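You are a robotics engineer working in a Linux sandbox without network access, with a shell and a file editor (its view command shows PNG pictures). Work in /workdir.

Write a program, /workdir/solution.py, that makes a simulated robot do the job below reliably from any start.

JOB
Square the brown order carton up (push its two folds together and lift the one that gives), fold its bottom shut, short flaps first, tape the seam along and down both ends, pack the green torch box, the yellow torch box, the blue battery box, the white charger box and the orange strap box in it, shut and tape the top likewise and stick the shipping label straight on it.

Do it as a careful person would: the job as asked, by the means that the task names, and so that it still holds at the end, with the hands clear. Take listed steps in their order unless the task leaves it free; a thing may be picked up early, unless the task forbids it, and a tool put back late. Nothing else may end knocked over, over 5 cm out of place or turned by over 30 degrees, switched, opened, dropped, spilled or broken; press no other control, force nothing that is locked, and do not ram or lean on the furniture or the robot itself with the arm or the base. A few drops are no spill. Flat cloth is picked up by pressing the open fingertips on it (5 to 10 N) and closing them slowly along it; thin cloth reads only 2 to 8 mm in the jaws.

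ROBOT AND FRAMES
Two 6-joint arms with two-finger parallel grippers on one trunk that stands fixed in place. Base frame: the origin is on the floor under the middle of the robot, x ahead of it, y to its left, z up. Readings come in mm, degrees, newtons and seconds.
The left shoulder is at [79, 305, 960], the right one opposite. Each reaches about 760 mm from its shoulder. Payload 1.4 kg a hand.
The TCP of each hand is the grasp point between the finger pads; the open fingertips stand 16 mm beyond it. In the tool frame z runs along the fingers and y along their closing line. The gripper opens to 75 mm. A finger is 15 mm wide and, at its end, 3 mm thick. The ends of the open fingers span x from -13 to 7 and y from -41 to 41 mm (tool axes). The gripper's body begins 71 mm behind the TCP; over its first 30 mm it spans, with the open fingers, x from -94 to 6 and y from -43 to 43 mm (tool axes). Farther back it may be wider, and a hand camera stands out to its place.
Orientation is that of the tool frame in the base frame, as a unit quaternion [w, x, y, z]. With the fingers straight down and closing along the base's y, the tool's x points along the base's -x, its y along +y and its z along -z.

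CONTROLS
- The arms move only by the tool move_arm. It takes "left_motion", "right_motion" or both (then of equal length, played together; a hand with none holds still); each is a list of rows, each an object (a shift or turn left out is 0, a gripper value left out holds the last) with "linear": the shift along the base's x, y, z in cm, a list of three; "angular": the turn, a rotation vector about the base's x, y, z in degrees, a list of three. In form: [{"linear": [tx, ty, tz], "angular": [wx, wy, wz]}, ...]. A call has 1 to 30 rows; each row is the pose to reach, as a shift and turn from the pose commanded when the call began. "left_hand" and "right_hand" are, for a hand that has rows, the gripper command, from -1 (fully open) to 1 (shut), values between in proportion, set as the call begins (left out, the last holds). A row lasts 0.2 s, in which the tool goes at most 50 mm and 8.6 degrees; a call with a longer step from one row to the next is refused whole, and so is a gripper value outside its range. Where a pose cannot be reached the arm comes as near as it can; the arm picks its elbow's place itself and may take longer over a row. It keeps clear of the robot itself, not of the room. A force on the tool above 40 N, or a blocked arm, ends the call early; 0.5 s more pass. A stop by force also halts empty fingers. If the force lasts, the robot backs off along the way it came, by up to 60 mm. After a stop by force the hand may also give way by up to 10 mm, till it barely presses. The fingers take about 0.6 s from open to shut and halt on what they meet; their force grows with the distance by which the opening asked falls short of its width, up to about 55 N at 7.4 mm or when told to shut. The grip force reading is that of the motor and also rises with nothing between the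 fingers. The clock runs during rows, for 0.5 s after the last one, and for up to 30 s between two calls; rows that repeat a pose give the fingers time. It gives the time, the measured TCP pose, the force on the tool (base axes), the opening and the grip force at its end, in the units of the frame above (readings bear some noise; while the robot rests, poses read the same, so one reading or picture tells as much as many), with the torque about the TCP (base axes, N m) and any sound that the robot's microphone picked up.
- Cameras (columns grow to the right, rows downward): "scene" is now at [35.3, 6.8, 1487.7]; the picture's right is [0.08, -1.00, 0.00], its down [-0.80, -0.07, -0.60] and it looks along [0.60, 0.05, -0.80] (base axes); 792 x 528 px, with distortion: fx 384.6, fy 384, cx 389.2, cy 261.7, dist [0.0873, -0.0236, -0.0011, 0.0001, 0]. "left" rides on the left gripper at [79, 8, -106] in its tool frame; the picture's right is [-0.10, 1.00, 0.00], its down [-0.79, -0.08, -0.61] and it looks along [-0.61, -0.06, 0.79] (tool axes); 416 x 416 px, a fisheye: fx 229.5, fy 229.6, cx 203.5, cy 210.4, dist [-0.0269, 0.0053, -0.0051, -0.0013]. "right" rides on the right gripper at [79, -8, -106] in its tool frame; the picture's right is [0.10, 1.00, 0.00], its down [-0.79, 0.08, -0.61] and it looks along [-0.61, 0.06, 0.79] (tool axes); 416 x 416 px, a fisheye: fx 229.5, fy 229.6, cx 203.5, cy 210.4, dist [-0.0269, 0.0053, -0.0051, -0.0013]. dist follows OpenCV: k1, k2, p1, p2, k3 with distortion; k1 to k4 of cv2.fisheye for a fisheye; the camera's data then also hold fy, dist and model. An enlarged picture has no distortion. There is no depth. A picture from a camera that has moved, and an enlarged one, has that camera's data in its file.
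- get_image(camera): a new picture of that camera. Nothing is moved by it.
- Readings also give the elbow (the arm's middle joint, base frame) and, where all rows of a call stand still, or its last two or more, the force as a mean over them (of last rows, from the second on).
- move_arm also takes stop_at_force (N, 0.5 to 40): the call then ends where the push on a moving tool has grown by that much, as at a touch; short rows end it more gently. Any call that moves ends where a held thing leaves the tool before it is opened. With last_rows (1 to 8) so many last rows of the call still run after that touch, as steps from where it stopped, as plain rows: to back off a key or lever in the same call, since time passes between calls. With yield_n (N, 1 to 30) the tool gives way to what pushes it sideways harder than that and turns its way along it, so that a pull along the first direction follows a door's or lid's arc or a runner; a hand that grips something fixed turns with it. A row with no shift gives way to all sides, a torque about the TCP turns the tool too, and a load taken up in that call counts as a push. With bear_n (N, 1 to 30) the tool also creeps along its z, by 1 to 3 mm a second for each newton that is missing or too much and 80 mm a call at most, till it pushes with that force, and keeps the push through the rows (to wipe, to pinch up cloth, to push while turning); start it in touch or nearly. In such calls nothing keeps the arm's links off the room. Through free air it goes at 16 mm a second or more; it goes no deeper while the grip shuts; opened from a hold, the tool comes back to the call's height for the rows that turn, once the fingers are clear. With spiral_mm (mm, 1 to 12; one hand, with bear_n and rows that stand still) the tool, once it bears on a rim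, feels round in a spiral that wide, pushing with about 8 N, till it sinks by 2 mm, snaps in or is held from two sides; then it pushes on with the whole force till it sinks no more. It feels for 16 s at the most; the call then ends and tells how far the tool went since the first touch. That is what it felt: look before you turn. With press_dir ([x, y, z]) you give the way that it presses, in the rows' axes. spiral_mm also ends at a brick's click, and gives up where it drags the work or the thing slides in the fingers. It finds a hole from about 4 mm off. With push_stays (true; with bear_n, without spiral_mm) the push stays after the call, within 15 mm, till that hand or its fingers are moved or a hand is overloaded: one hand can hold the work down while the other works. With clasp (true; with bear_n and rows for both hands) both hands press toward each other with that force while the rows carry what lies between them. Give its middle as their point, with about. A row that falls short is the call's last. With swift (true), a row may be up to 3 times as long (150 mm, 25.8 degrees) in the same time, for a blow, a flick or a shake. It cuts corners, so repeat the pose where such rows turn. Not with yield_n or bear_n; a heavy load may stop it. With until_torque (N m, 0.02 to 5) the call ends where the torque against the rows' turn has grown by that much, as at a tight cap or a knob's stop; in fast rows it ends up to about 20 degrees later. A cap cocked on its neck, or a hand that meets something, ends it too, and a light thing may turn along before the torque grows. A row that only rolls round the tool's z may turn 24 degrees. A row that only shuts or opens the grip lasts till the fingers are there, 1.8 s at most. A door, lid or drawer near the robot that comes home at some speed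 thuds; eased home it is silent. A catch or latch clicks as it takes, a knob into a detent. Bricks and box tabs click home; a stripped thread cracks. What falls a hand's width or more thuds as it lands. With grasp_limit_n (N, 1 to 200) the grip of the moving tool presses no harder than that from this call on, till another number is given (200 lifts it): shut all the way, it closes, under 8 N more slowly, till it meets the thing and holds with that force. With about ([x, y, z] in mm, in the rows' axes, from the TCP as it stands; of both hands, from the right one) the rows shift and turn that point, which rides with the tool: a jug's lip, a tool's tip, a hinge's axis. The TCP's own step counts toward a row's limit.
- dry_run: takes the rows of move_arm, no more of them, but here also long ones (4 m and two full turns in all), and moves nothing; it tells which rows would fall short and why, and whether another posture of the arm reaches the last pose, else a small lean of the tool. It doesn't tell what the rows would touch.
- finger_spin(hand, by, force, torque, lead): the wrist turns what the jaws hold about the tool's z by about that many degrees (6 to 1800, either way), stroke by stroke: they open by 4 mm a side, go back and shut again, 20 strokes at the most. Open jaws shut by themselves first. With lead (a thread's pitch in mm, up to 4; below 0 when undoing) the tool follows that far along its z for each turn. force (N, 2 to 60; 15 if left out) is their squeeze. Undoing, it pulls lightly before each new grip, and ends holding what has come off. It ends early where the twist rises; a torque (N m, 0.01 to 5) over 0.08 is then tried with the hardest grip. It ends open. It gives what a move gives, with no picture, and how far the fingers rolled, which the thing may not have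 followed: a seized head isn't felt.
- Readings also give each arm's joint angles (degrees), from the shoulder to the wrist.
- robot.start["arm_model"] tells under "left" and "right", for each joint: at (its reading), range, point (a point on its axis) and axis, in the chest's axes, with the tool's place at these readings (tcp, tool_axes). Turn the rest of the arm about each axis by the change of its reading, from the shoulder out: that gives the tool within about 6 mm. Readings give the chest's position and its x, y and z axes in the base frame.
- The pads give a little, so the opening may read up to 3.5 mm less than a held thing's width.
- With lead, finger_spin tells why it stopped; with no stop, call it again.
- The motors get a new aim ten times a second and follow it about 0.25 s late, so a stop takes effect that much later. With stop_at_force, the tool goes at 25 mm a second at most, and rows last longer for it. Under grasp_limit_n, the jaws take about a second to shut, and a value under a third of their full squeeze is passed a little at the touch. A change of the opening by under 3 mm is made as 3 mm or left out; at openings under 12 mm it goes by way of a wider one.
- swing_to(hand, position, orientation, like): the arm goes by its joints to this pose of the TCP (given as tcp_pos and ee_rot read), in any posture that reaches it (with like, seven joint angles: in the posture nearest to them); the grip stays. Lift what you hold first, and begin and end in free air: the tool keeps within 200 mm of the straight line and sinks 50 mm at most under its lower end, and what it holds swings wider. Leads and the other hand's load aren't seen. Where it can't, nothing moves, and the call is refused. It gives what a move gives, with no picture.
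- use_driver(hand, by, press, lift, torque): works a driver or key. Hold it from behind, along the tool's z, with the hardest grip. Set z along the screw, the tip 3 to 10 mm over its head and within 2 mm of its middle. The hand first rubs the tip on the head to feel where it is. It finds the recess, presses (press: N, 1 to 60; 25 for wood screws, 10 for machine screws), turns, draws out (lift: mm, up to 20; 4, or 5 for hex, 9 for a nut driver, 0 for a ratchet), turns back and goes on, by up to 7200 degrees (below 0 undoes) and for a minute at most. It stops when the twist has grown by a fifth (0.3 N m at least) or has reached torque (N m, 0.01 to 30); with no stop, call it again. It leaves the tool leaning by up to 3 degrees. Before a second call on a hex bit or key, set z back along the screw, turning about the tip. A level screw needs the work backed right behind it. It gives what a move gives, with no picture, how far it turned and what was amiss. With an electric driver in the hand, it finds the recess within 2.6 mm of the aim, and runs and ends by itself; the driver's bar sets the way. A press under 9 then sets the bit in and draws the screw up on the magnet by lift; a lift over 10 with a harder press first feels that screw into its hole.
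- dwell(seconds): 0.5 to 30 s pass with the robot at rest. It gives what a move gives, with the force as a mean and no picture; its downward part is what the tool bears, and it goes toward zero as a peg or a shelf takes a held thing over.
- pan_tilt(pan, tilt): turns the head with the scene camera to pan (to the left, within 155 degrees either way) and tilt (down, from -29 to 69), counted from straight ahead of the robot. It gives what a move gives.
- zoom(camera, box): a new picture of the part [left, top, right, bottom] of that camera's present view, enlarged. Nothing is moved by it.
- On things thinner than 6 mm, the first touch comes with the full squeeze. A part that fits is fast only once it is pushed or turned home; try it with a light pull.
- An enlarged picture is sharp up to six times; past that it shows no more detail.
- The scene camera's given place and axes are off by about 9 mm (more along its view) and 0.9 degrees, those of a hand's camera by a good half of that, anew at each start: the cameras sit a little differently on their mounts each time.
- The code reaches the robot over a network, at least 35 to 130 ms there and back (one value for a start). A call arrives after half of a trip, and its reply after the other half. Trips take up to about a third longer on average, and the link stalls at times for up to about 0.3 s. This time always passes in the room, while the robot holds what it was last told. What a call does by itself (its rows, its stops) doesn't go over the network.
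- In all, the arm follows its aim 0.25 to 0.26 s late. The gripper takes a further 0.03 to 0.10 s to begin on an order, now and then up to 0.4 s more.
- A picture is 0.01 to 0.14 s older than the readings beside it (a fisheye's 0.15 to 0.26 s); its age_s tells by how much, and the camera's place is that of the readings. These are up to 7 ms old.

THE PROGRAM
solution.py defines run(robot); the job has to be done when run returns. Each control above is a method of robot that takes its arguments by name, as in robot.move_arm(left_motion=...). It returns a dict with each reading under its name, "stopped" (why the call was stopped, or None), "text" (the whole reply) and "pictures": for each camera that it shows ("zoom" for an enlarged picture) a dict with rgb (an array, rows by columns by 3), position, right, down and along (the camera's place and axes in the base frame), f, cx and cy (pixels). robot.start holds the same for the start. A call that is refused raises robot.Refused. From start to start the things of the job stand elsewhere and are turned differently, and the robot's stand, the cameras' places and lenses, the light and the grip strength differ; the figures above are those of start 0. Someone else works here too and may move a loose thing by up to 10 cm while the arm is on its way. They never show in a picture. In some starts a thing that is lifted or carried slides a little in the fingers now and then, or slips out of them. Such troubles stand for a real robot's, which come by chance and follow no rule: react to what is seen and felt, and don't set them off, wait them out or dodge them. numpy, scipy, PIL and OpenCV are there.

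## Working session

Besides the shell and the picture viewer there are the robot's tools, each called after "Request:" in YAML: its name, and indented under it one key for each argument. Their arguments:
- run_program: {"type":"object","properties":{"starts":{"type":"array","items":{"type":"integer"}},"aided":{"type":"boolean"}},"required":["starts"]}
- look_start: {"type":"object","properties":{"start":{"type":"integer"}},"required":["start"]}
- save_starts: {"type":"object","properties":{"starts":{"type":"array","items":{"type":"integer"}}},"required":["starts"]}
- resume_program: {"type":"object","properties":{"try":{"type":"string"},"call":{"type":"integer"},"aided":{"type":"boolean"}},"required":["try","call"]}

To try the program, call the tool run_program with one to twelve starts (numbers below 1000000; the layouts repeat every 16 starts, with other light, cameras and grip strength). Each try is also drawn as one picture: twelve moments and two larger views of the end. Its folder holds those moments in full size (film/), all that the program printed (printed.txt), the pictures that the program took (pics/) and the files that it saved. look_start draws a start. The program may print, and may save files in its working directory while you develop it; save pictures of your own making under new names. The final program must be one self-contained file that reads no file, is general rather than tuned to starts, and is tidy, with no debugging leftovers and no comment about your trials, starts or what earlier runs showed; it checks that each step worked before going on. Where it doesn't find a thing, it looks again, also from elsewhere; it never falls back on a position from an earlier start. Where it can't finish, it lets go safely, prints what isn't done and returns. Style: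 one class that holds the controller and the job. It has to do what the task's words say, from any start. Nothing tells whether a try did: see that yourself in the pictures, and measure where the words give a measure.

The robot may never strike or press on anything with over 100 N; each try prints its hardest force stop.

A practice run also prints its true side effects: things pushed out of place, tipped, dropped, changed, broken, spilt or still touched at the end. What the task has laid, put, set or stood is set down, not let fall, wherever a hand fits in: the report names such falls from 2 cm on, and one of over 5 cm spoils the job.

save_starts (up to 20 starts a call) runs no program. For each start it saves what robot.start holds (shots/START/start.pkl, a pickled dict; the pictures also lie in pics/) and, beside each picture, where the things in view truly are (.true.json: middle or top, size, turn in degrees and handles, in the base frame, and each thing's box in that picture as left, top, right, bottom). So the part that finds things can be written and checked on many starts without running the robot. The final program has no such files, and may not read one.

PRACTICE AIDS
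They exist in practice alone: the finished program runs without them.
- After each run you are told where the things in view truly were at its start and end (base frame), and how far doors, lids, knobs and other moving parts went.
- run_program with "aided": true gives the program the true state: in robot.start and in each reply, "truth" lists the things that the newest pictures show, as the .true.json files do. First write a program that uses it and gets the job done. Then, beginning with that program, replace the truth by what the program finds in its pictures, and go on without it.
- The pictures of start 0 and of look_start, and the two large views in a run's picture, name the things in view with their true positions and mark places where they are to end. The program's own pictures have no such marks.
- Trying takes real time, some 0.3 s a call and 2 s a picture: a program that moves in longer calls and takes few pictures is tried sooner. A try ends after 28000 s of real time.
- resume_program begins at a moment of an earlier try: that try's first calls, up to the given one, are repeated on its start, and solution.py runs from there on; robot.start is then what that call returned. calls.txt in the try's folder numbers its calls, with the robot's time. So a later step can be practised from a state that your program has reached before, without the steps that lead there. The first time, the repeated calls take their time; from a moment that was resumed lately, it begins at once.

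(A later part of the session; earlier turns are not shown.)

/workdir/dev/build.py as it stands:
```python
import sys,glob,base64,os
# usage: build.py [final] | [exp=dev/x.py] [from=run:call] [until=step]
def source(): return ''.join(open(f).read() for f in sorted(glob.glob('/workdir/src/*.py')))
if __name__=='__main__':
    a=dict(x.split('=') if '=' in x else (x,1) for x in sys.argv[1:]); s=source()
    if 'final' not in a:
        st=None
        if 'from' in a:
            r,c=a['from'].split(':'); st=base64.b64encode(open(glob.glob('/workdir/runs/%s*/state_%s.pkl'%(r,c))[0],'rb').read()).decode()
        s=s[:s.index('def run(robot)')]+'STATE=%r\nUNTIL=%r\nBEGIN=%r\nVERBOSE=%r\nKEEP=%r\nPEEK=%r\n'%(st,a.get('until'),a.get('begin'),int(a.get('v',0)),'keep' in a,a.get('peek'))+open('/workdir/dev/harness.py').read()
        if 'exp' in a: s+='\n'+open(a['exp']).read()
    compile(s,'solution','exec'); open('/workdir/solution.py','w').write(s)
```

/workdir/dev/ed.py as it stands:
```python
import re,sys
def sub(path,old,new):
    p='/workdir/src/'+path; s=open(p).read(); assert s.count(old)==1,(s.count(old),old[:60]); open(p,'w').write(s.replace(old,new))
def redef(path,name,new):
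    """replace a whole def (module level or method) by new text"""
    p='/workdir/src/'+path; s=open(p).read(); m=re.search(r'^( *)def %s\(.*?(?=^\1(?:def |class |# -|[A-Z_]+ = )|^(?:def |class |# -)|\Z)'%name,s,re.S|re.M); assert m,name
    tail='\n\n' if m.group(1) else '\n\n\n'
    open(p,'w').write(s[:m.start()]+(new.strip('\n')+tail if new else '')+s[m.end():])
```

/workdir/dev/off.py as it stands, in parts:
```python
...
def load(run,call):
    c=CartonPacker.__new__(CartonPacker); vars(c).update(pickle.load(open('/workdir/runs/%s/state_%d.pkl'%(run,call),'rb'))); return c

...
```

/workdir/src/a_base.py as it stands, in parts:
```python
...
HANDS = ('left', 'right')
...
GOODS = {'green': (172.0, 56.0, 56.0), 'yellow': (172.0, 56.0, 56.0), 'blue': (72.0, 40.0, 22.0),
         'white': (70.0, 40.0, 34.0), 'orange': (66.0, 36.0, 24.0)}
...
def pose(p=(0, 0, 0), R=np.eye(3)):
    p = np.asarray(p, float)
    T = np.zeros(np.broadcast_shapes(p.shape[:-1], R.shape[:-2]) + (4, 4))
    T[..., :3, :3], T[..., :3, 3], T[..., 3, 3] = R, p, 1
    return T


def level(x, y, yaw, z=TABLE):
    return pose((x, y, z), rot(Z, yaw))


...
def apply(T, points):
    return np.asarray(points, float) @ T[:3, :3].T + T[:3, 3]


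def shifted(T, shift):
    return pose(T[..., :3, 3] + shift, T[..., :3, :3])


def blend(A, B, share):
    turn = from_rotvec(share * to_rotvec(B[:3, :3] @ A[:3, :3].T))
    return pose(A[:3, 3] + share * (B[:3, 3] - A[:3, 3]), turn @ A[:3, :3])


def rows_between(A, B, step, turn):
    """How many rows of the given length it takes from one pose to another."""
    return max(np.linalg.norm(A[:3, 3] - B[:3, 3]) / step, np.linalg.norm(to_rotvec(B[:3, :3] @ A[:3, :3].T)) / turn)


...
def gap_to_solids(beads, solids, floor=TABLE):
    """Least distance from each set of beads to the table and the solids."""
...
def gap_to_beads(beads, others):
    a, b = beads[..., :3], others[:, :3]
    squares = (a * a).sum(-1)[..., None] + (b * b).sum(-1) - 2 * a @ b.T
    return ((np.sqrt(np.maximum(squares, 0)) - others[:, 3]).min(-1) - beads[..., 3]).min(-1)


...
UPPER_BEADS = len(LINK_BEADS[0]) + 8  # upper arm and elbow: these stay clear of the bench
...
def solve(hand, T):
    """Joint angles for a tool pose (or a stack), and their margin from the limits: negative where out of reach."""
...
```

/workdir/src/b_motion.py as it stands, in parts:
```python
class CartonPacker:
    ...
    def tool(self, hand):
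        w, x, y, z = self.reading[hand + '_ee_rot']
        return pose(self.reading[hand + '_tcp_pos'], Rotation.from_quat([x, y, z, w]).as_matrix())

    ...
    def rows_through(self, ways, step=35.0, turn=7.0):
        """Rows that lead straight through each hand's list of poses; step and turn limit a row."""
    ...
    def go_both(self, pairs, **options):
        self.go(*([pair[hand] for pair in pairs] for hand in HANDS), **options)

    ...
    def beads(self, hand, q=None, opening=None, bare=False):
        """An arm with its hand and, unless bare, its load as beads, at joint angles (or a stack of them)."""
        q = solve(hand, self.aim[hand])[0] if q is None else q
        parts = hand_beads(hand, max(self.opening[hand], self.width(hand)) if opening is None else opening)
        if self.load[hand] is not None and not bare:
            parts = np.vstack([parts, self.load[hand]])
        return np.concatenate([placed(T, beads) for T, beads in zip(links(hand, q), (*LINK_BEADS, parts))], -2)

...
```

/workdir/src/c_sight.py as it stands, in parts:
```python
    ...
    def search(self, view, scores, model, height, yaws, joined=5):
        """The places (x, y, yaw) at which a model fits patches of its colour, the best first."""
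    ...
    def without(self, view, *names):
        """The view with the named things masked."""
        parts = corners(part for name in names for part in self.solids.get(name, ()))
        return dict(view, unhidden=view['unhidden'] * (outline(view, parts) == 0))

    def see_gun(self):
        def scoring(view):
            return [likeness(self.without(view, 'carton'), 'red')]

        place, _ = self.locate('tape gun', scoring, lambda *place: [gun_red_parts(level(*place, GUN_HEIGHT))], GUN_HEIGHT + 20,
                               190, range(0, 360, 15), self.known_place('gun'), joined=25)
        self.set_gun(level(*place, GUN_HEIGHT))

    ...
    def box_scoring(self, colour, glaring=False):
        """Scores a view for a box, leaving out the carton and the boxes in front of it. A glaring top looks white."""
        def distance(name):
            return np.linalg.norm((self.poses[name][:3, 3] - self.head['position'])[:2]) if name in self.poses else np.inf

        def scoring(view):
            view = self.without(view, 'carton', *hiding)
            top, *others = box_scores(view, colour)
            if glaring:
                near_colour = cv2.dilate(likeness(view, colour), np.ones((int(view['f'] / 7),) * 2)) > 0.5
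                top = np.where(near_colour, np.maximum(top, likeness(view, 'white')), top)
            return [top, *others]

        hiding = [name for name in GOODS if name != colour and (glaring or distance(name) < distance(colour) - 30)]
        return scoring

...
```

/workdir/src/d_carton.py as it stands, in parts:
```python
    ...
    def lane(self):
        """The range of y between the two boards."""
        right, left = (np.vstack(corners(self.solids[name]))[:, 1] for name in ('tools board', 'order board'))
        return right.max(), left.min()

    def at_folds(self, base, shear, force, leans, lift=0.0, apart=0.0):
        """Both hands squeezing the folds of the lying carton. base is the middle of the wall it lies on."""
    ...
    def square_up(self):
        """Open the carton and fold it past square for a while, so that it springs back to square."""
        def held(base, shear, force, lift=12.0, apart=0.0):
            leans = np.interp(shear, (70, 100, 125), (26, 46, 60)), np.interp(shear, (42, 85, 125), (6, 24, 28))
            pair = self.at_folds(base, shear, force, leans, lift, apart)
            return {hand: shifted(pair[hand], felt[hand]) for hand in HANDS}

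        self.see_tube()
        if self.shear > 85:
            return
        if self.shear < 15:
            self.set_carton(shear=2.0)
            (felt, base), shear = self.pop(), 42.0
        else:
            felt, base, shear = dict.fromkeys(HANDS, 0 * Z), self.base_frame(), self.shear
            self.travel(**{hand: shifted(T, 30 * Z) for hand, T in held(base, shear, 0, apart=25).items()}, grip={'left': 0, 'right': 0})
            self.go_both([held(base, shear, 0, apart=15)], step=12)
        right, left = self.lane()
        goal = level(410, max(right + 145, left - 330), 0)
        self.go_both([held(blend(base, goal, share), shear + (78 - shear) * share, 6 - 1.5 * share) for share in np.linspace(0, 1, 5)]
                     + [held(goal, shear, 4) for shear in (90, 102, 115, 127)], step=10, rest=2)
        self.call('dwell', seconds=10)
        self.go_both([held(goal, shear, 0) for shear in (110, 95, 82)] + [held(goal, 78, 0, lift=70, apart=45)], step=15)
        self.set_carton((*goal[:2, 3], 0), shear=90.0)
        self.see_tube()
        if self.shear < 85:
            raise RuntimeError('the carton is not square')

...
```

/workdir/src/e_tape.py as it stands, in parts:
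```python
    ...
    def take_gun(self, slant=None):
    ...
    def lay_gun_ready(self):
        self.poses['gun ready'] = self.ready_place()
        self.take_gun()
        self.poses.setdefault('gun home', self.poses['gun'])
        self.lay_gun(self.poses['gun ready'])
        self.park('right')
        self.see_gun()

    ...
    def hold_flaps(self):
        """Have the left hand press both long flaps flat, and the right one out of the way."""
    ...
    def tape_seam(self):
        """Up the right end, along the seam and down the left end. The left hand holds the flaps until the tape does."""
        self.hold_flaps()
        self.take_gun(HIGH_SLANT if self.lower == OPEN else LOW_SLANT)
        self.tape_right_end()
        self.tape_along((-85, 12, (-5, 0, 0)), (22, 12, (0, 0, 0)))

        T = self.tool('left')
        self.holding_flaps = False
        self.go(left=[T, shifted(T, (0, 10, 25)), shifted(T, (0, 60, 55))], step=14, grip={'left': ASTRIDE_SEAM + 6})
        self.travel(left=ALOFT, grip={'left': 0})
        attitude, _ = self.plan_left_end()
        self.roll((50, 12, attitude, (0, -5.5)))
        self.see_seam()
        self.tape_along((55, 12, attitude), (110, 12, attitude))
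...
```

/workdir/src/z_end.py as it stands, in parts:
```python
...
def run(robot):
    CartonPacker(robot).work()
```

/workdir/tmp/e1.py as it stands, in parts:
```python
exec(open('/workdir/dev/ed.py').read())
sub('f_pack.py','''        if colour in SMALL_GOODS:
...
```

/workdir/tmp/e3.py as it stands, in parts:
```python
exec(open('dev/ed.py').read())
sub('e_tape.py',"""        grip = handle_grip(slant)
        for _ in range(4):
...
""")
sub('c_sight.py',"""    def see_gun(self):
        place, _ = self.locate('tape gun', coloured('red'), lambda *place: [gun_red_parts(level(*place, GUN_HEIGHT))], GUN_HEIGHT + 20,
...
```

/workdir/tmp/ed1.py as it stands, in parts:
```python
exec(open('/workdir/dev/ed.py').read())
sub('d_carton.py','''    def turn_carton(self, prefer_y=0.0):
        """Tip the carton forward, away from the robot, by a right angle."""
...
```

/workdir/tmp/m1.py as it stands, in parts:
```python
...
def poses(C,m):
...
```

```bash
cd /workdir; python3 - <<'E'
import sys; sys.path.insert(0,'/workdir/dev')
exec(open('/workdir/dev/off.py').read())
for r in ('167_start1012','167_start1014'):
    for n in (72,73):
        c=load(r,n)
        print(r,n,{k:v for k,v in c.reading.items() if k.startswith('left') or k=='right_tcp_pos'})
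    T=c.tool('left'); q=solve('left',T)[0]; print('tip',apply(T,(0,0,16)),'z axis',T[:3,2],'x',T[:3,0],q)
    b=c.beads('left',q,0)[UPPER_BEADS:]
    low=b[np.argsort(b[:,2]-b[:,3])[:3]]; print(low)
    for k,v in c.solids.items():
        g=gap_to_solids(b[:,None,:],v,floor=0); print(k,round(g.min()),b[g.argmin()])
    b=c.beads('left',q,0); print('trunk',gap_to_solids(b[:,None,:],c.solids['trunk'],floor=0).min(), c.lane())
E
ls runs/167_start1012/film | head -20
```

```text
167_start1012 72 {'left_tcp_pos': [501.5, 173.7, 762.3], 'left_ee_rot': [0.183, -0.077, 0.956, -0.215], 'left_ft_force': [-0.7, 6.5, 4.5], 'left_moment': [0.11, -0.01, 0.0], 'left_grip_width': 0.0, 'left_gripper_force': 42.3, 'left_joint angles': [7.2, 43.4, 0.0, 102.6, 7.0, 70.5, 21.1], 'left_elbow': [260.0, 275.1, 1152.0], 'right_tcp_pos': [526.9, -225.2, 857.9], "left joints allow a turn about the tool's z of": [140.0, -90.0], 'left_mean force': [-1.15, 7.19, 3.42]}
167_start1012 73 {'left_tcp_pos': [417.6, 59.5, 765.8], 'left_ee_rot': [0.166, -0.094, 0.895, -0.404], 'left_ft_force': [-0.2, -0.7, 0.8], 'left_moment': [-0.02, -0.02, -0.01], 'left_grip_width': 0.0, 'left_gripper_force': 0.1, 'left_joint angles': [18.5, 41.0, 0.0, 126.7, -30.4, 57.5, 43.5], 'left_elbow': [243.1, 239.2, 1159.0], 'right_tcp_pos': [423.6, -185.7, 935.1], "left joints allow a turn about the tool's z of": [170.0, -70.0], 'left_mean force': [-1.15, 7.19, 3.42]}
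tip [423.57  48.44 755.9 ] z axis [ 0.37 -0.69 -0.62] x [-0.93 -0.3  -0.22] [ 18.45  41.02 126.61 -30.41  57.45  43.48]
[[419.99  53.63 759.26   6.  ]
 [420.92  53.93 759.48   6.  ]
 [420.06  52.32 760.76   6.  ]]
trunk 106 [294.51 120.66 813.99  24.  ]
card 280 [463.51 125.85 808.2   15.  ]
carton -13 [440.33  97.74 790.09  12.  ]
feeder 480 [420.06  52.32 760.76   6.  ]
green 343 [459.29 164.15 854.99  22.  ]
yellow 255 [459.29 164.15 854.99  22.  ]
blue 238 [459.29 164.15 854.99  22.  ]
white 192 [459.29 164.15 854.99  22.  ]
orange 157 [450.14 148.49 815.25  27.  ]
order board 118 [450.14 148.49 815.25  27.  ]
tools board 304 [420.06  52.32 760.76   6.  ]
gun 352 [420.06  52.32 760.76   6.  ]
trunk 53.03249970002315 (np.float64(-250.35192806806864), np.float64(232.52422520142343))
167_start1014 72 {'left_tcp_pos': [378.1, 177.9, 763.4], 'left_ee_rot': [0.2, -0.148, 0.947, -0.204], 'left_ft_force': [-2.4, 7.9, 4.9], 'left_moment': [0.07, 0.09, 0.01], 'left_grip_width': 0.0, 'left_gripper_force': 39.3, 'left_joint angles': [10.3, 24.1, 0.0, 140.4, -14.8, 75.9, 31.9], 'left_elbow': [186.0, 276.9, 1200.9], 'right_tcp_pos': [460.0, -210.3, 858.7], "left joints allow a turn about the tool's z of": [160.0, -80.0], 'left_mean force': [-2.31, 7.35, 4.49]}
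167_start1014 73 {'left_tcp_pos': [409.1, 60.7, 767.7], 'left_ee_rot': [0.151, -0.086, 0.893, -0.415], 'left_ft_force': [1.7, 0.5, -0.2], 'left_moment': [-0.04, 0.05, -0.07], 'left_grip_width': 0.0, 'left_gripper_force': 0.1, 'left_joint angles': [17.9, 40.7, 0.0, 127.4, -29.9, 54.8, 42.8], 'left_elbow': [243.0, 241.0, 1159.9], 'right_tcp_pos': [412.3, -177.1, 927.9], "left joints allow a turn about the tool's z of": [170.0, -70.0], 'left_mean force': [-2.31, 7.35, 4.49]}
tip [414.56  49.26 757.94] z axis [ 0.34 -0.72 -0.61] x [-0.94 -0.28 -0.2 ] [ 17.94  40.66 127.38 -29.82  54.87  42.72]
[[411.2   54.62 761.25   6.  ]
 [412.14  54.9  761.44   6.  ]
 [411.26  53.34 762.78   6.  ]]
trunk 100 [288.76 126.52 816.67  24.  ]
card 211 [445.14 149.71 814.63  27.  ]
carton -15 [397.57 108.68 795.16  15.  ]
feeder 463 [411.26  53.34 762.78   6.  ]
green 136 [351.43 221.39 933.04  36.  ]
yellow 105 [392.45 194.58 880.11  31.  ]
blue 116 [445.14 149.71 814.63  27.  ]
white 206 [392.45 194.58 880.11  31.  ]
orange 170 [455.46 165.92 853.86  22.  ]
order board 111 [445.14 149.71 814.63  27.  ]
tools board 305 [411.26  53.34 762.78   6.  ]
gun 336 [411.26  53.34 762.78   6.  ]
trunk 53.057664948119765 (np.float64(-252.00976067029686), np.float64(238.88297175803018))
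00_0s.png
01_16s.png
02_28s.png
03_75s.png
04_122s.png
05_169s.png
06_248s.png
07_351s.png
08_442s.png
09_547s.png
10_617s.png
11_682s.png
```

```bash
cd /workdir; grep -h "left the tool" runs/165*/printed.txt | cut -c1-120; python3 - <<'E'
import re,subprocess
a=[]
for r in ('167_start1011','167_start1012','167_start1014','167_start1019'):
    L=open('runs/%s/log.txt'%r).read(); n=int(re.search(r'#(\d+) DROP gun',L).group(1)); a.append('%s:%d'%(r,n))
    print(r,[l[:90] for l in L.split('\n') if 'see_gun' in l and int(l[1:].split()[0])>n][:3])
subprocess.run(['python3','dev/picn.py','2','600']+a)
E
```

```text
Trouble in trying to pack the yellow box: stopped in row 14 (left hand): the held thing left the tool; the commanded pos
Trouble in trying to pack the yellow box: stopped in row 18 (left hand): the held thing left the tool; the commanded pos
167_start1011 ["#205 Trouble ('the tape gun is not to be seen') locate:947<see_gun:1038<take_gun:1583<tape", "#226 Trouble ('the tape gun is not to be seen') locate:947<see_gun:1038<take_gun:1583<tape", '#231 see_gun gun [ 752.8 -321.3  777. ] err [ 255.8   23.7 -192. ] -25.9']
167_start1012 ['#209 see_gun gun [ 595.2 -336.   777. ] err [ 108.2  -34.  -259. ] 1.2', '#211 see_gun gun [ 595.7 -335.6  777. ] err [-2.3  1.4  0. ] 1.7', '#218 see_gun gun [ 595.2 -335.9  777. ] err [-2.8  1.1  0. ] 1.1']
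167_start1014 ['#245 see_gun gun [ 608.  -511.7  777. ] err [ 119.  -293.7 -315. ] -1.7', "#265 Trouble ('the tape gun is not to be seen') locate:947<see_gun:1038<take_gun:1583<tape", "#286 Trouble ('the tape gun is not to be seen') locate:947<see_gun:1038<take_gun:1583<tape"]
167_start1019 ['#182 see_gun gun [ 578.8 -270.6  777. ] err [ 121.8 -105.6 -363. ] 9.2', '#187 see_gun gun [ 578.9 -270.8  777. ] err [ 121.9 -105.8 -363. ] 9.1', '#192 see_gun gun [ 578.9 -270.8  777. ] err [ 121.9 -105.8 -363. ] 9.1']
```

View /workdir/tmp/s.png

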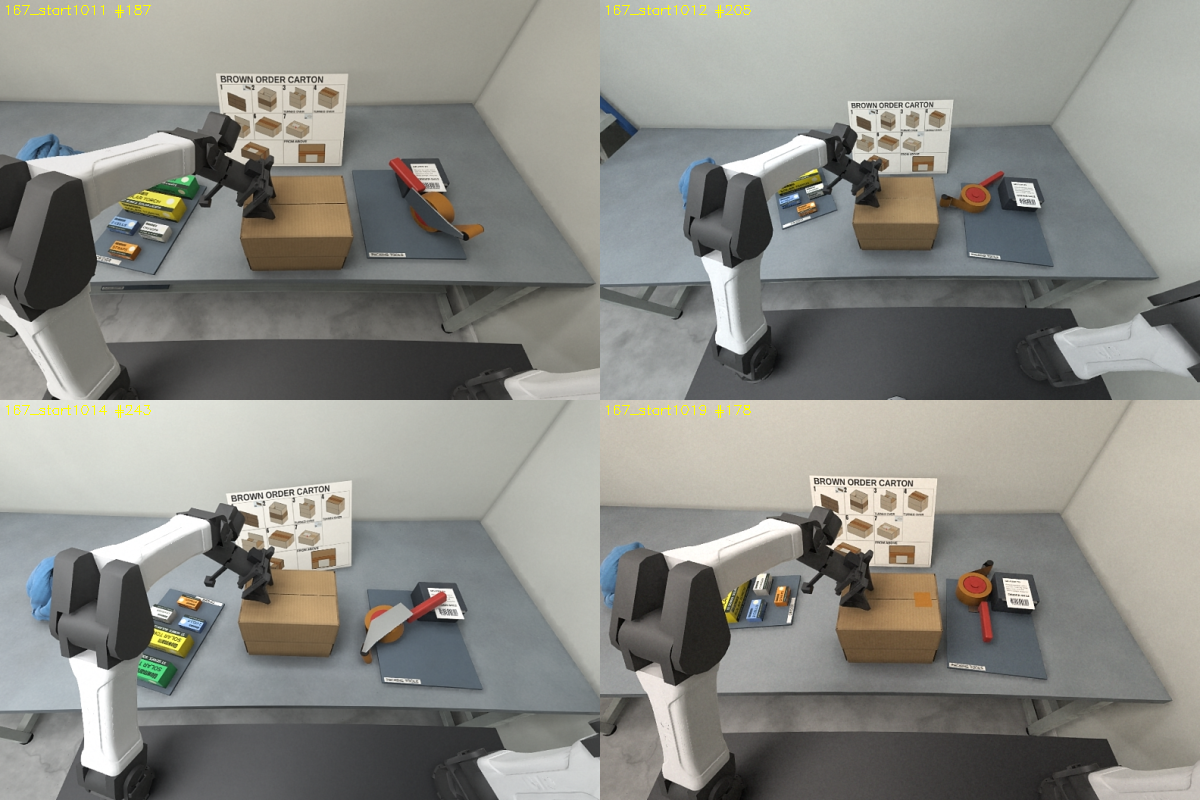

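```bash
cd /workdir; grep -n "def handle_grip" -A12 src/a_base.py; python3 - <<'E'
exec(open('dev/ed.py').read())
sub('e_tape.py',"""        self.hold_flaps()
        self.take_gun(HIGH""","""        self.hold_flaps()
        self.see_gun()
        if rows_between(self.poses['gun'], self.poses['gun ready'], 70, 30) > 1:
            self.lay_gun_ready()
        self.take_gun(HIGH""")
sub('c_sight.py','''"""Scores a view for a box, leaving out the carton and the boxes in front of it. A glaring top looks white."""''','''"""Scores a view for a box, leaving out other things and the boxes that may be in front of it. A glaring top looks white."""''')
sub('c_sight.py',"view = self.without(view, 'carton', *hiding)","view = self.without(view, 'carton', 'gun', 'feeder', *hiding)")
sub('c_sight.py',"""        hiding = [name for name in GOODS if name != colour and (glaring or distance(name) < distance(colour) - 30)]""","""        lost = colour not in self.solids
        hiding = [name for name in GOODS if name != colour and (glaring or lost or distance(name) < distance(colour) - 30)]""")
sub('d_carton.py',"[held(goal, shear, 4) for shear in (90, 102, 115, 127)]","[held(goal, shear, 4, lift=4) for shear in (90, 102, 115, 127)]")
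E
python3 dev/build.py until=3
```

```text
338:def handle_grip(slant=None):
339-    """The tool's pose in the gun's frame: the plain grip, or the reversed one for taping with the fingers at a slant."""
340-    return pose((-52, -17, -6), rot(Y, -15) @ DOWN if slant is None else rot(Y, slant) @ frame(-Z, X))
341-
342-
343-def gun_solids(G):
344-    return [solid(G, (35, 8.5, 0), (108, 62, 58)), solid(G, (35, 8.5, 0), (62, 108, 58)),
345-            solid(G, (-87, -17, 0), (134, 26, 30)), solid(G, (115, -38, 0), (80, 50, 56))]
346-
347-
348-def disc(x, y, radius, *heights):
349-    angles = np.radians(np.arange(0, 360, 15))
350-    return np.array([(x + radius * np.cos(angle), y + radius * np.sin(angle), z) for z in heights for angle in angles])
```

Request:
run_program:
  starts: [1012,1014,182,1030,1017]
  aided: true

```text
start 1012: the program ran to its end; ended at 129 s after 79 calls; force stops 0; side effects: none; picture: runs/168_start1012/film.png
truly, at the start (base frame, mm): green torch box middle [758.0, 442.0, 776.0], turned -66.0 degrees; brown order carton inside top [467.0, 75.0, 833.0], turned -86.0 degrees; yellow torch box middle [676.0, 405.0, 776.0], turned -66.0 degrees; blue battery box middle [582.0, 420.0, 759.0], turned -66.0 degrees; white charger box middle [625.0, 325.0, 765.0], turned -66.0 degrees; orange strap box middle [540.0, 344.0, 760.0], turned -66.0 degrees; shipping label middle [552.0, -481.0, 823.0], turned -97.0 degrees; brown order carton front bottom flap middle [416.0, 71.0, 742.0], turned to 0.0 degrees (shut 90.0, open 0.0); brown order carton back bottom flap middle [430.0, -108.0, 752.0], turned to 0.0 degrees (shut 90.0, open 0.0); brown order carton left bottom flap middle [417.0, 107.0, 749.0], turned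 to 0.0 degrees (shut 90.0, open 0.0); brown order carton back wall middle [523.0, -101.0, 752.0], turned to 178.0 degrees (shut 90.0, open 0.0); brown order carton left wall middle [507.0, 114.0, 749.0], turned to 2.0 degrees (shut 90.0, open 0.0); brown order carton front top flap middle [603.0, 86.0, 742.0], turned to 0.0 degrees (shut 90.0, open 0.0); brown order carton back top flap middle [617.0, -93.0, 752.0], turned to 0.0 degrees (shut 90.0, open 0.0); brown order carton left top flap middle [596.0, 121.0, 749.0], turned to 0.0 degrees (shut 90.0, open 0.0); red tape gun middle [504.0, -319.0, 777.0], turned -7.0 degrees
truly, at the end (base frame, mm): green torch box middle [758.0, 442.0, 776.0], turned -66.0 degrees; brown order carton inside top [380.0, -106.0, 833.0], turned -88.0 degrees; yellow torch box middle [676.0, 405.0, 776.0], turned -66.0 degrees; blue battery box middle [582.0, 420.0, 759.0], turned -66.0 degrees; white charger box middle [625.0, 325.0, 765.0], turned -66.0 degrees; orange strap box middle [540.0, 344.0, 760.0], turned -66.0 degrees; shipping label middle [552.0, -481.0, 823.0], turned -97.0 degrees; brown order carton left wall middle [418.0, 29.0, 833.0], turned to 94.2 degrees (shut 90.0, open 0.0); brown order carton left bottom flap middle [328.0, 27.0, 833.0], turned to 0.0 degrees (shut 90.0, open 0.0); brown order carton left top flap middle [508.0, 32.0, 833.0], turned to 0.0 degrees (shut 90.0, open 0.0); brown order carton right wall middle [426.0, -224.0, 834.0], turned to 94.2 degrees (shut 90.0, open 0.0); brown order carton right bottom flap middle [336.0, -227.0, 833.0], turned to -0.0 degrees (shut 90.0, open 0.0); brown order carton right top flap middle [516.0, -222.0, 833.0], turned to -0.0 degrees (shut 90.0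, open 0.0); brown order carton back wall middle [422.0, -91.0, 925.0], turned to 85.8 degrees (shut 90.0, open 0.0); packing tools board middle [496.0, -404.0, 744.0], turned -97.0 degrees; red tape gun middle [401.0, -458.0, 777.0], turned -113.0 degrees
truly, parts that move: brown order carton front bottom flap turns from 90 (shut) to 0 (open) degrees: 0 at the start, 0 to 0.8 on the way, 0.8 at the end; brown order carton back bottom flap turns from 90 (shut) to 0 (open) degrees: 0 at the start, 0 to 0 on the way, -0 at the end; brown order carton left bottom flap turns from 90 (shut) to 0 (open) degrees: 0 at the start, 0 to 0 on the way, 0 at the end; brown order carton back wall turns from 90 (shut) to 0 (open) degrees: 178 at the start, 45 to 178 on the way, 85.8 at the end; brown order carton left wall turns from 90 (shut) to 0 (open) degrees: 2 at the start, 2 to 135 on the way, 94.2 at the end; brown order carton front top flap turns from 90 (shut) to 0 (open) degrees: 0 at the start, 0 to 0.2 on the way, 0.2 at the end; brown order carton back top flap turns from 90 (shut) to 0 (open) degrees: 0 at the start, 0 to 0 on the way, 0 at the end; brown order carton left top flap turns from 90 (shut) to 0 (open) degrees: 0 at the start, 0 to 0 on the way, 0 at the end
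The carton is packed, taped and labelled.
#77 END step 3 t=125 cpu=19

start 1014: the program ran to its end; ended at 195 s after 103 calls; force stops 1, the hardest at 40 N; side effects: none; picture: runs/168_start1014/film.png
truly, at the start (base frame, mm): brown order carton middle [403.0, 85.0, 742.0], turned -77.0 degrees; green torch box middle [328.0, 423.0, 776.0], turned 72.0 degrees; brown order carton inside top [362.0, 75.0, 833.0], turned -77.0 degrees; yellow torch box middle [413.0, 395.0, 776.0], turned 72.0 degrees; blue battery box middle [474.0, 321.0, 759.0], turned 72.0 degrees; white charger box middle [506.0, 420.0, 765.0], turned 72.0 degrees; orange strap box middle [556.0, 349.0, 760.0], turned 72.0 degrees; shipping label middle [517.0, -468.0, 823.0], turned -93.0 degrees; brown order carton front bottom flap middle [312.0, 63.0, 742.0], turned to 0.0 degrees (shut 90.0, open 0.0); brown order carton left bottom flap middle [307.0, 99.0, 749.0], turned to 0.0 degrees (shut 90.0, open 0.0); brown order carton back bottom flap middle [352.0, -112.0, 752.0], turned to 0.0 degrees (shut 90.0, open 0.0); brown order carton left wall middle [395.0, 119.0, 749.0], turned to 2.0 degrees (shut 90.0, open 0.0); brown order carton back wall middle [444.0, -90.0, 752.0], turned to 178.0 degrees (shut 90.0, open 0.0); brown order carton front top flap middle [494.0, 106.0, 742.0], turned to 0.0 degrees (shut 90.0, open 0.0); brown order carton left top flap middle [483.0, 139.0, 749.0], turned to 0.0 degrees (shut 90.0, open 0.0); brown order carton back top flap middle [535.0, -69.0, 752.0], turned to 0.0 degrees (shut 90.0, open 0.0)
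truly, at the end (base frame, mm): brown order carton middle [416.0, -109.0, 742.0], turned -88.0 degrees; green torch box middle [328.0, 423.0, 776.0], turned 72.0 degrees; brown order carton inside top [374.0, -111.0, 833.0], turned -88.0 degrees; yellow torch box middle [413.0, 395.0, 776.0], turned 72.0 degrees; blue battery box middle [474.0, 321.0, 759.0], turned 72.0 degrees; white charger box middle [506.0, 420.0, 765.0], turned 72.0 degrees; orange strap box middle [556.0, 349.0, 760.0], turned 72.0 degrees; shipping label middle [517.0, -468.0, 823.0], turned -93.0 degrees; brown order carton left wall middle [412.0, 18.0, 834.0], turned to 90.4 degrees (shut 90.0, open 0.0); brown order carton right wall middle [420.0, -235.0, 834.0], turned to 90.4 degrees (shut 90.0, open 0.0); brown order carton left bottom flap middle [322.0, 16.0, 834.0], turned to -0.0 degrees (shut 90.0, open 0.0); brown order carton left top flap middle [502.0, 21.0, 834.0], turned to 0.0 degrees (shut 90.0, open 0.0); brown order carton right bottom flap middle [330.0, -238.0, 834.0], turned to -0.0 degrees (shut 90.0, open 0.0); brown order carton right top flap middle [510.0, -233.0, 834.0], turned to -0.0 degrees (shut 90.0, open 0.0); brown order carton back wall middle [416.0, -108.0, 925.0], turned to 89.6 degrees (shut 90.0, open 0.0); packing tools board middle [456.0, -395.0, 744.0], turned -93.0 degrees
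truly, parts that move: brown order carton front bottom flap turns from 90 (shut) to 0 (open) degrees: 0 at the start, 0 to 0.2 on the way, 0.2 at the end; brown order carton left bottom flap turns from 90 (shut) to 0 (open) degrees: 0 at the start, 0 to 0 on the way, -0 at the end; brown order carton back bottom flap turns from 90 (shut) to 0 (open) degrees: 0 at the start, 0 to 0 on the way, 0 at the end; brown order carton left wall turns from 90 (shut) to 0 (open) degrees: 2 at the start, 2 to 133.5 on the way, 90.4 at the end; brown order carton back wall turns from 90 (shut) to 0 (open) degrees: 178 at the start, 46.5 to 178 on the way, 89.6 at the end; brown order carton front top flap turns from 90 (shut) to 0 (open) degrees: 0 at the start, 0 to 0.6 on the way, 0.6 at the end; brown order carton left top flap turns from 90 (shut) to 0 (open) degrees: 0 at the start, 0 to 0 on the way, 0 at the end; brown order carton back top flap turns from 90 (shut) to 0 (open) degrees: 0 at the start, 0 to 0 on the way, 0 at the end
#72 ! square_up:1256<succeeds:2293 ['stopped in row 30 (left hand): the force on the tool passed its limit at 40 N (the readings are from after the stop); the commanded pose is now the measured one']
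#74 Trouble ('stopped in row 30 (left hand): the force on the tool passed its limit at 40 N (the readings are from after the stop); the commanded pose is now the measured one') square_up:1256
Trouble in trying to square the carton up: stopped in row 30 (left hand): the force on the tool passed its limit at 40 N (the readings are from after the stop); the commanded pose is now the measured one
#88 Trouble ('the carton is not square') square_up:1263
Trouble in trying to square the carton up: the carton is not square
The carton is packed, taped and labelled.
#101 END step 3 t=191 cpu=21

start 182: the program ran to its end; ended at 199 s after 103 calls; force stops 1, the hardest at 40 N; side effects: none; picture: runs/168_start182/film.png
truly, at the start (base frame, mm): brown order carton middle [403.0, 85.0, 742.0], turned -77.0 degrees; green torch box middle [328.0, 423.0, 776.0], turned 72.0 degrees; brown order carton inside top [362.0, 75.0, 833.0], turned -77.0 degrees; yellow torch box middle [413.0, 395.0, 776.0], turned 72.0 degrees; blue battery box middle [474.0, 321.0, 759.0], turned 72.0 degrees; white charger box middle [506.0, 420.0, 765.0], turned 72.0 degrees; orange strap box middle [556.0, 349.0, 760.0], turned 72.0 degrees; shipping label middle [517.0, -468.0, 823.0], turned -93.0 degrees; brown order carton front bottom flap middle [312.0, 63.0, 742.0], turned to 0.0 degrees (shut 90.0, open 0.0); brown order carton back bottom flap middle [352.0, -112.0, 752.0], turned to 0.0 degrees (shut 90.0, open 0.0); brown order carton left bottom flap middle [307.0, 99.0, 749.0], turned to 0.0 degrees (shut 90.0, open 0.0); brown order carton back wall middle [444.0, -90.0, 752.0], turned to 178.0 degrees (shut 90.0, open 0.0); brown order carton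 left wall middle [395.0, 119.0, 749.0], turned to 2.0 degrees (shut 90.0, open 0.0); brown order carton front top flap middle [494.0, 106.0, 742.0], turned to 0.0 degrees (shut 90.0, open 0.0); brown order carton back top flap middle [535.0, -69.0, 752.0], turned to 0.0 degrees (shut 90.0, open 0.0); brown order carton left top flap middle [483.0, 139.0, 749.0], turned to 0.0 degrees (shut 90.0, open 0.0)
truly, at the end (base frame, mm): brown order carton middle [417.0, -106.0, 742.0], turned -89.0 degrees; green torch box middle [328.0, 423.0, 776.0], turned 72.0 degrees; brown order carton inside top [375.0, -107.0, 833.0], turned -89.0 degrees; yellow torch box middle [413.0, 395.0, 776.0], turned 72.0 degrees; blue battery box middle [474.0, 321.0, 759.0], turned 72.0 degrees; white charger box middle [506.0, 420.0, 765.0], turned 72.0 degrees; orange strap box middle [556.0, 349.0, 760.0], turned 72.0 degrees; shipping label middle [517.0, -468.0, 823.0], turned -93.0 degrees; brown order carton left wall middle [414.0, 15.0, 834.0], turned to 86.5 degrees (shut 90.0, open 0.0); brown order carton right wall middle [420.0, -239.0, 833.0], turned to 86.5 degrees (shut 90.0, open 0.0); brown order carton left bottom flap middle [324.0, 13.0, 834.0], turned to -0.0 degrees (shut 90.0, open 0.0); brown order carton left top flap middle [504.0, 17.0, 834.0], turned to -0.0 degrees (shut 90.0, open 0.0); brown order carton right bottom flap middle [330.0, -241.0, 833.0], turned to -0.0 degrees (shut 90.0, open 0.0); brown order carton right top flap middle [510.0, -237.0, 833.0], turned to -0.0 degrees (shut 90.0, open 0.0); brown order carton back wall middle [417.0, -117.0, 925.0], turned to 93.5 degrees (shut 90.0, open 0.0); packing tools board middle [456.0, -395.0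, 744.0], turned -93.0 degrees
truly, parts that move: brown order carton front bottom flap turns from 90 (shut) to 0 (open) degrees: 0 at the start, 0 to 0.1 on the way, 0.1 at the end; brown order carton back bottom flap turns from 90 (shut) to 0 (open) degrees: 0 at the start, 0 to 0 on the way, -0 at the end; brown order carton left bottom flap turns from 90 (shut) to 0 (open) degrees: 0 at the start, 0 to 0 on the way, -0 at the end; brown order carton back wall turns from 90 (shut) to 0 (open) degrees: 178 at the start, 47.7 to 178 on the way, 93.5 at the end; brown order carton left wall turns from 90 (shut) to 0 (open) degrees: 2 at the start, 2 to 132.3 on the way, 86.5 at the end; brown order carton front top flap turns from 90 (shut) to 0 (open) degrees: 0 at the start, 0 to 0.1 on the way, 0.1 at the end; brown order carton back top flap turns from 90 (shut) to 0 (open) degrees: 0 at the start, 0 to 0 on the way, -0 at the end; brown order carton left top flap turns from 90 (shut) to 0 (open) degrees: 0 at the start, 0 to 0 on the way, -0 at the end
#72 ! square_up:1256<succeeds:2293 ['stopped in row 30 (left hand): the force on the tool passed its limit at 40 N (the readings are from after the stop); the commanded pose is now the measured one']
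#74 Trouble ('stopped in row 30 (left hand): the force on the tool passed its limit at 40 N (the readings are from after the stop); the commanded pose is now the measured one') square_up:1256
Trouble in trying to square the carton up: stopped in row 30 (left hand): the force on the tool passed its limit at 40 N (the readings are from after the stop); the commanded pose is now the measured one
#88 Trouble ('the carton is not square') square_up:1263
Trouble in trying to square the carton up: the carton is not square
The carton is packed, taped and labelled.
#101 END step 3 t=196 cpu=21

start 1030: the program ran to its end; ended at 199 s after 103 calls; force stops 1, the hardest at 40 N; side effects: none; picture: runs/168_start1030/film.png
truly, at the start (base frame, mm): green torch box middle [328.0, 423.0, 776.0], turned 72.0 degrees; brown order carton inside top [362.0, 75.0, 833.0], turned -77.0 degrees; yellow torch box middle [413.0, 395.0, 776.0], turned 72.0 degrees; blue battery box middle [474.0, 321.0, 759.0], turned 72.0 degrees; white charger box middle [506.0, 420.0, 765.0], turned 72.0 degrees; orange strap box middle [556.0, 349.0, 760.0], turned 72.0 degrees; shipping label middle [517.0, -468.0, 823.0], turned -93.0 degrees; packing tools board middle [456.0, -395.0, 744.0], turned -93.0 degrees; red tape gun middle [458.0, -309.0, 777.0], turned -3.0 degrees; label feeder middle [543.0, -469.0, 785.0], turned -93.0 degrees; order board middle [442.0, 386.0, 744.0], turned 72.0 degrees; brown order carton right bottom flap middle [364.0, -145.0, 745.0], turned to -0.0 degrees (shut 90.0, open 0.0); brown order carton left bottom flap middle [307.0, 99.0, 749.0], turned to 0.0 degrees (shut 90.0, open 0.0); brown order carton back bottom flap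 middle [352.0, -112.0, 752.0], turned to 0.0 degrees (shut 90.0, open 0.0); brown order carton left wall middle [395.0, 119.0, 749.0], turned to 2.0 degrees (shut 90.0, open 0.0); brown order carton left top flap middle [483.0, 139.0, 749.0], turned to 0.0 degrees (shut 90.0, open 0.0)
truly, at the end (base frame, mm): brown order carton middle [419.0, -114.0, 742.0], turned -89.0 degrees; green torch box middle [328.0, 423.0, 776.0], turned 72.0 degrees; brown order carton inside top [377.0, -115.0, 833.0], turned -89.0 degrees; yellow torch box middle [413.0, 395.0, 776.0], turned 72.0 degrees; blue battery box middle [474.0, 321.0, 759.0], turned 72.0 degrees; white charger box middle [506.0, 420.0, 765.0], turned 72.0 degrees; orange strap box middle [556.0, 349.0, 760.0], turned 72.0 degrees; shipping label middle [517.0, -468.0, 823.0], turned -93.0 degrees; brown order carton left wall middle [416.0, 18.0, 833.0], turned to 93.3 degrees (shut 90.0, open 0.0); brown order carton right wall middle [421.0, -236.0, 834.0], turned to 93.3 degrees (shut 90.0, open 0.0); brown order carton left bottom flap middle [326.0, 16.0, 833.0], turned to 0.0 degrees (shut 90.0, open 0.0); brown order carton left top flap middle [506.0, 20.0, 833.0], turned to 0.0 degrees (shut 90.0, open 0.0); brown order carton right bottom flap middle [331.0, -237.0, 833.0], turned to -0.0 degrees (shut 90.0, open 0.0); brown order carton right top flap middle [511.0, -234.0, 833.0], turned to -0.0 degrees (shut 90.0, open 0.0); packing tools board middle [456.0, -395.0, 744.0], turned -93.0 degrees; brown order carton back wall middle [419.0, -103.0, 925.0], turned to 86.7 degrees (shut 90.0, open 0.0)
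truly, parts that move: brown order carton right bottom flap turns from 90 (shut) to 0 (open) degrees: -0 at the start, -0 to -0 on the way, -0 at the end; brown order carton left bottom flap turns from 90 (shut) to 0 (open) degrees: 0 at the start, 0 to 0 on the way, 0 at the end; brown order carton back bottom flap turns from 90 (shut) to 0 (open) degrees: 0 at the start, 0 to 0 on the way, -0 at the end; brown order carton left wall turns from 90 (shut) to 0 (open) degrees: 2 at the start, 2 to 134.4 on the way, 93.3 at the end; brown order carton left top flap turns from 90 (shut) to 0 (open) degrees: 0 at the start, 0 to 0 on the way, 0 at the end; brown order carton back wall turns from 90 (shut) to 0 (open) degrees: 178 at the start, 45.6 to 178 on the way, 86.7 at the end; brown order carton back top flap turns from 90 (shut) to 0 (open) degrees: 0 at the start, 0 to 0 on the way, -0 at the end; brown order carton front bottom flap turns from 90 (shut) to 0 (open) degrees: 0 at the start, 0 to 0.1 on the way, 0.1 at the end
#72 ! square_up:1256<succeeds:2293 ['stopped in row 30 (left hand): the force on the tool passed its limit at 40 N (the readings are from after the stop); the commanded pose is now the measured one']
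#74 Trouble ('stopped in row 30 (left hand): the force on the tool passed its limit at 40 N (the readings are from after the stop); the commanded pose is now the measured one') square_up:1256
Trouble in trying to square the carton up: stopped in row 30 (left hand): the force on the tool passed its limit at 40 N (the readings are from after the stop); the commanded pose is now the measured one
#88 Trouble ('the carton is not square') square_up:1263
Trouble in trying to square the carton up: the carton is not square
The carton is packed, taped and labelled.
#101 END step 3 t=195 cpu=21

start 1017: the program ran to its end; ended at 123 s after 79 calls; force stops 0; side effects: none; picture: runs/168_start1017/film.png
truly, at the start (base frame, mm): brown order carton middle [399.0, 126.0, 742.0], turned -87.0 degrees; green torch box middle [551.0, 375.0, 776.0], turned -128.0 degrees; brown order carton inside top [357.0, 124.0, 833.0], turned -87.0 degrees; yellow torch box middle [480.0, 431.0, 776.0], turned -128.0 degrees; blue battery box middle [450.0, 521.0, 759.0], turned -128.0 degrees; white charger box middle [385.0, 440.0, 765.0], turned -128.0 degrees; orange strap box middle [363.0, 524.0, 760.0], turned -128.0 degrees; shipping label middle [488.0, -412.0, 823.0], turned -83.0 degrees; brown order carton back bottom flap middle [314.0, -58.0, 752.0], turned to 0.0 degrees (shut 90.0, open 0.0); brown order carton front bottom flap middle [305.0, 122.0, 742.0], turned to 0.0 degrees (shut 90.0, open 0.0); brown order carton back wall middle [407.0, -54.0, 752.0], turned to 178.0 degrees (shut 90.0, open 0.0); brown order carton left bottom flap middle [308.0, 157.0, 749.0], turned to 0.0 degrees (shut 90.0, open 0.0); brown order carton left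 wall middle [397.0, 161.0, 749.0], turned to 2.0 degrees (shut 90.0, open 0.0); order board middle [457.0, 449.0, 744.0], turned -128.0 degrees; brown order carton back top flap middle [501.0, -49.0, 752.0], turned to 0.0 degrees (shut 90.0, open 0.0); brown order carton front top flap middle [493.0, 130.0, 742.0], turned to 0.0 degrees (shut 90.0, open 0.0)
truly, at the end (base frame, mm): brown order carton middle [415.0, -57.0, 742.0], turned -87.0 degrees; green torch box middle [551.0, 375.0, 776.0], turned -128.0 degrees; brown order carton inside top [373.0, -59.0, 833.0], turned -87.0 degrees; yellow torch box middle [480.0, 431.0, 776.0], turned -128.0 degrees; blue battery box middle [450.0, 521.0, 759.0], turned -128.0 degrees; white charger box middle [385.0, 440.0, 765.0], turned -128.0 degrees; orange strap box middle [363.0, 524.0, 760.0], turned -128.0 degrees; shipping label middle [488.0, -412.0, 823.0], turned -83.0 degrees; brown order carton left wall middle [407.0, 77.0, 833.0], turned to 94.3 degrees (shut 90.0, open 0.0); brown order carton left top flap middle [497.0, 82.0, 833.0], turned to 0.0 degrees (shut 90.0, open 0.0); brown order carton left bottom flap middle [317.0, 71.0, 833.0], turned to 0.0 degrees (shut 90.0, open 0.0); brown order carton right wall middle [421.0, -177.0, 834.0], turned to 94.3 degrees (shut 90.0, open 0.0); brown order carton right bottom flap middle [332.0, -182.0, 833.0], turned to -0.0 degrees (shut 90.0, open 0.0); brown order carton right top flap middle [511.0, -172.0, 833.0], turned to -0.0 degrees (shut 90.0, open 0.0); packing tools board middle [416.0, -350.0, 744.0], turned -83.0 degrees; brown order carton back wall middle [414.0, -43.0, 925.0], turned to 85.7 degrees (shut 90.0, open 0.0)
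truly, parts that move: brown order carton back bottom flap turns from 90 (shut) to 0 (open) degrees: 0 at the start, 0 to 0 on the way, 0 at the end; brown order carton front bottom flap turns from 90 (shut) to 0 (open) degrees: 0 at the start, 0 to 0.1 on the way, 0.1 at the end; brown order carton back wall turns from 90 (shut) to 0 (open) degrees: 178 at the start, 45 to 178 on the way, 85.7 at the end; brown order carton left bottom flap turns from 90 (shut) to 0 (open) degrees: 0 at the start, 0 to 0 on the way, 0 at the end; brown order carton left wall turns from 90 (shut) to 0 (open) degrees: 2 at the start, 2 to 135 on the way, 94.3 at the end; brown order carton back top flap turns from 90 (shut) to 0 (open) degrees: 0 at the start, 0 to 0 on the way, 0 at the end; brown order carton front top flap turns from 90 (shut) to 0 (open) degrees: 0 at the start, 0 to 0.7 on the way, 0.7 at the end; brown order carton left top flap turns from 90 (shut) to 0 (open) degrees: 0 at the start, 0 to 0 on the way, 0 at the end
The carton is packed, taped and labelled.
#77 END step 3 t=120 cpu=17
```

```bash
cd /workdir; cat > tmp/t1.py <<'E'
import sys; sys.path.insert(0,'/workdir/dev')
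exec(open('/workdir/dev/off.py').read())
c=load('168_start1030',71)
print(c.place,c.shear,c.lane())
base=shifted(level(*load('168_start1030',66).place)@pose((0,90*np.cos(np.radians(2)),0)),-40*Y)
felt={'left':0*Z,'right':0*Z}
def held(base, shear, force, lift=12.0, apart=0.0):
    leans = np.interp(shear, (70, 100, 125), (26, 46, 60)), np.interp(shear, (42, 85, 125), (6, 24, 28))
    return c.at_folds(base, shear, force, leans, lift, apart)
right,left=c.lane(); goal = level(410, max(right + 145, left - 330), 0); shear=42
pairs=[held(blend(base, goal, share), shear + (78 - shear) * share, 6 - 1.5 * share) for share in np.linspace(0, 1, 5)]+ [held(goal, shear, 4,4) for shear in (90, 102, 115, 127)]
rows=c.rows_through({h:[p[h] for p in pairs] for h in HANDS},10,7)
for i,(L,R) in enumerate(zip(rows['left'],rows['right'])):
    if i>17:
        ql,ml=solve('left',L); qr,mr=solve('right',R)
        print(i+1,apply(L,(0,0,16)).round(),ql.round(),round(float(ml)),R[:3,3].round(),round(float(gap_to_beads(c.beads('left',ql,0),c.beads('right',qr,0)))))
d=load('168_start1030',72); print({k:v for k,v in d.reading.items() if k.endswith('pos') or 'force' in k or 'angles' in k}); print(d.reading.get('clock'),c.reading.get('clock'))
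E
python3 tmp/t1.py; sed -n 70,75p runs/168_start1030/calls.txt
```

```text
[424.13 -23.9   10.7 ] 34.91317317617046 (np.float64(-254.24437889171077), np.float64(237.23218024669097))
19 [418.  19. 764.] [ 26.  37. 120. -16.  67.  39.] 55 [ 416. -228.  912.] 227
20 [418.  21. 761.] [ 25.  38. 121. -19.  65.  39.] 54 [ 417. -221.  911.] 224
21 [417.  22. 759.] [ 24.  39. 122. -21.  63.  40.] 53 [ 418. -213.  910.] 221
22 [417.  23. 758.] [ 23.  40. 123. -24.  61.  40.] 52 [ 418. -203.  909.] 216
23 [417.  24. 758.] [ 23.  40. 124. -26.  60.  41.] 51 [ 418. -194.  908.] 211
24 [416.  25. 758.] [ 22.  41. 124. -28.  58.  42.] 51 [ 417. -184.  907.] 206
25 [416.  25. 757.] [ 21.  42. 125. -31.  56.  42.] 50 [ 417. -175.  906.] 201
26 [416.  26. 757.] [ 21.  43. 125. -33.  55.  43.] 50 [ 417. -167.  904.] 195
27 [416.  26. 757.] [ 20.  44. 126. -35.  54.  44.] 49 [ 417. -159.  901.] 190
28 [416.  27. 756.] [ 20.  44. 126. -37.  52.  44.] 49 [ 417. -151.  899.] 184
29 [415.  27. 756.] [ 19.  45. 126. -39.  51.  45.] 49 [ 417. -144.  896.] 179
30 [415.  28. 756.] [ 19.  46. 127. -41.  50.  46.] 47 [ 417. -136.  893.] 174
31 [415.  28. 755.] [ 19.  47. 127. -43.  49.  47.] 45 [ 417. -128.  889.] 167
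32 [415.  29. 755.] [ 18.  48. 127. -45.  48.  48.] 43 [ 417. -120.  884.] 160
33 [415.  29. 755.] [ 18.  49. 127. -47.  47.  49.] 41 [ 416. -111.  879.] 153
34 [415.  30. 754.] [ 17.  50. 127. -49.  45.  50.] 39 [ 416. -103.  874.] 146
{'left_tcp_pos': [411.7, 64.0, 764.1], 'left_ft_force': [-0.4, 0.3, -0.1], 'left_gripper_force': 0.0, 'left_joint angles': [16.5, 43.0, 0.0, 127.5, -33.7, 52.0, 43.9], 'right_tcp_pos': [414.0, -167.0, 919.2], 'right_ft_force': [-0.2, 0.0, 1.5], 'right_gripper_force': 40.0, 'right_joint angles': [33.2, 28.7, 0.0, 86.6, 60.8, 126.0, 25.6], 'left_mean force': [-1.55, 7.97, 5.02], 'right_mean force': [0.29, -5.64, 0.52]}
101.4 94.1
70 94.1 s move_arm
71 94.2 s zoom
72 101.4 s move_arm
73 102.3 s swing_to
74 103.1 s swing_to
75 106.3 s move_arm
```

```bash
cd /workdir; python3 - <<'E'
exec(open('dev/ed.py').read())
sub('d_carton.py',"""for share in np.linspace(0, 1, 5)]
                     + [held(goal, shear, 4, lift=4) for shear in (90, 102, 115, 127)], step=10, rest=2)""","""for share in np.linspace(0, 1, 5)],
                     step=10, rest=0)
        self.go_both([held(goal, shear, 4) for shear in (90, 102, 115, 127)], step=10, rest=2)""")
E
python3 dev/build.py until=3
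```

```text
(no output)
```

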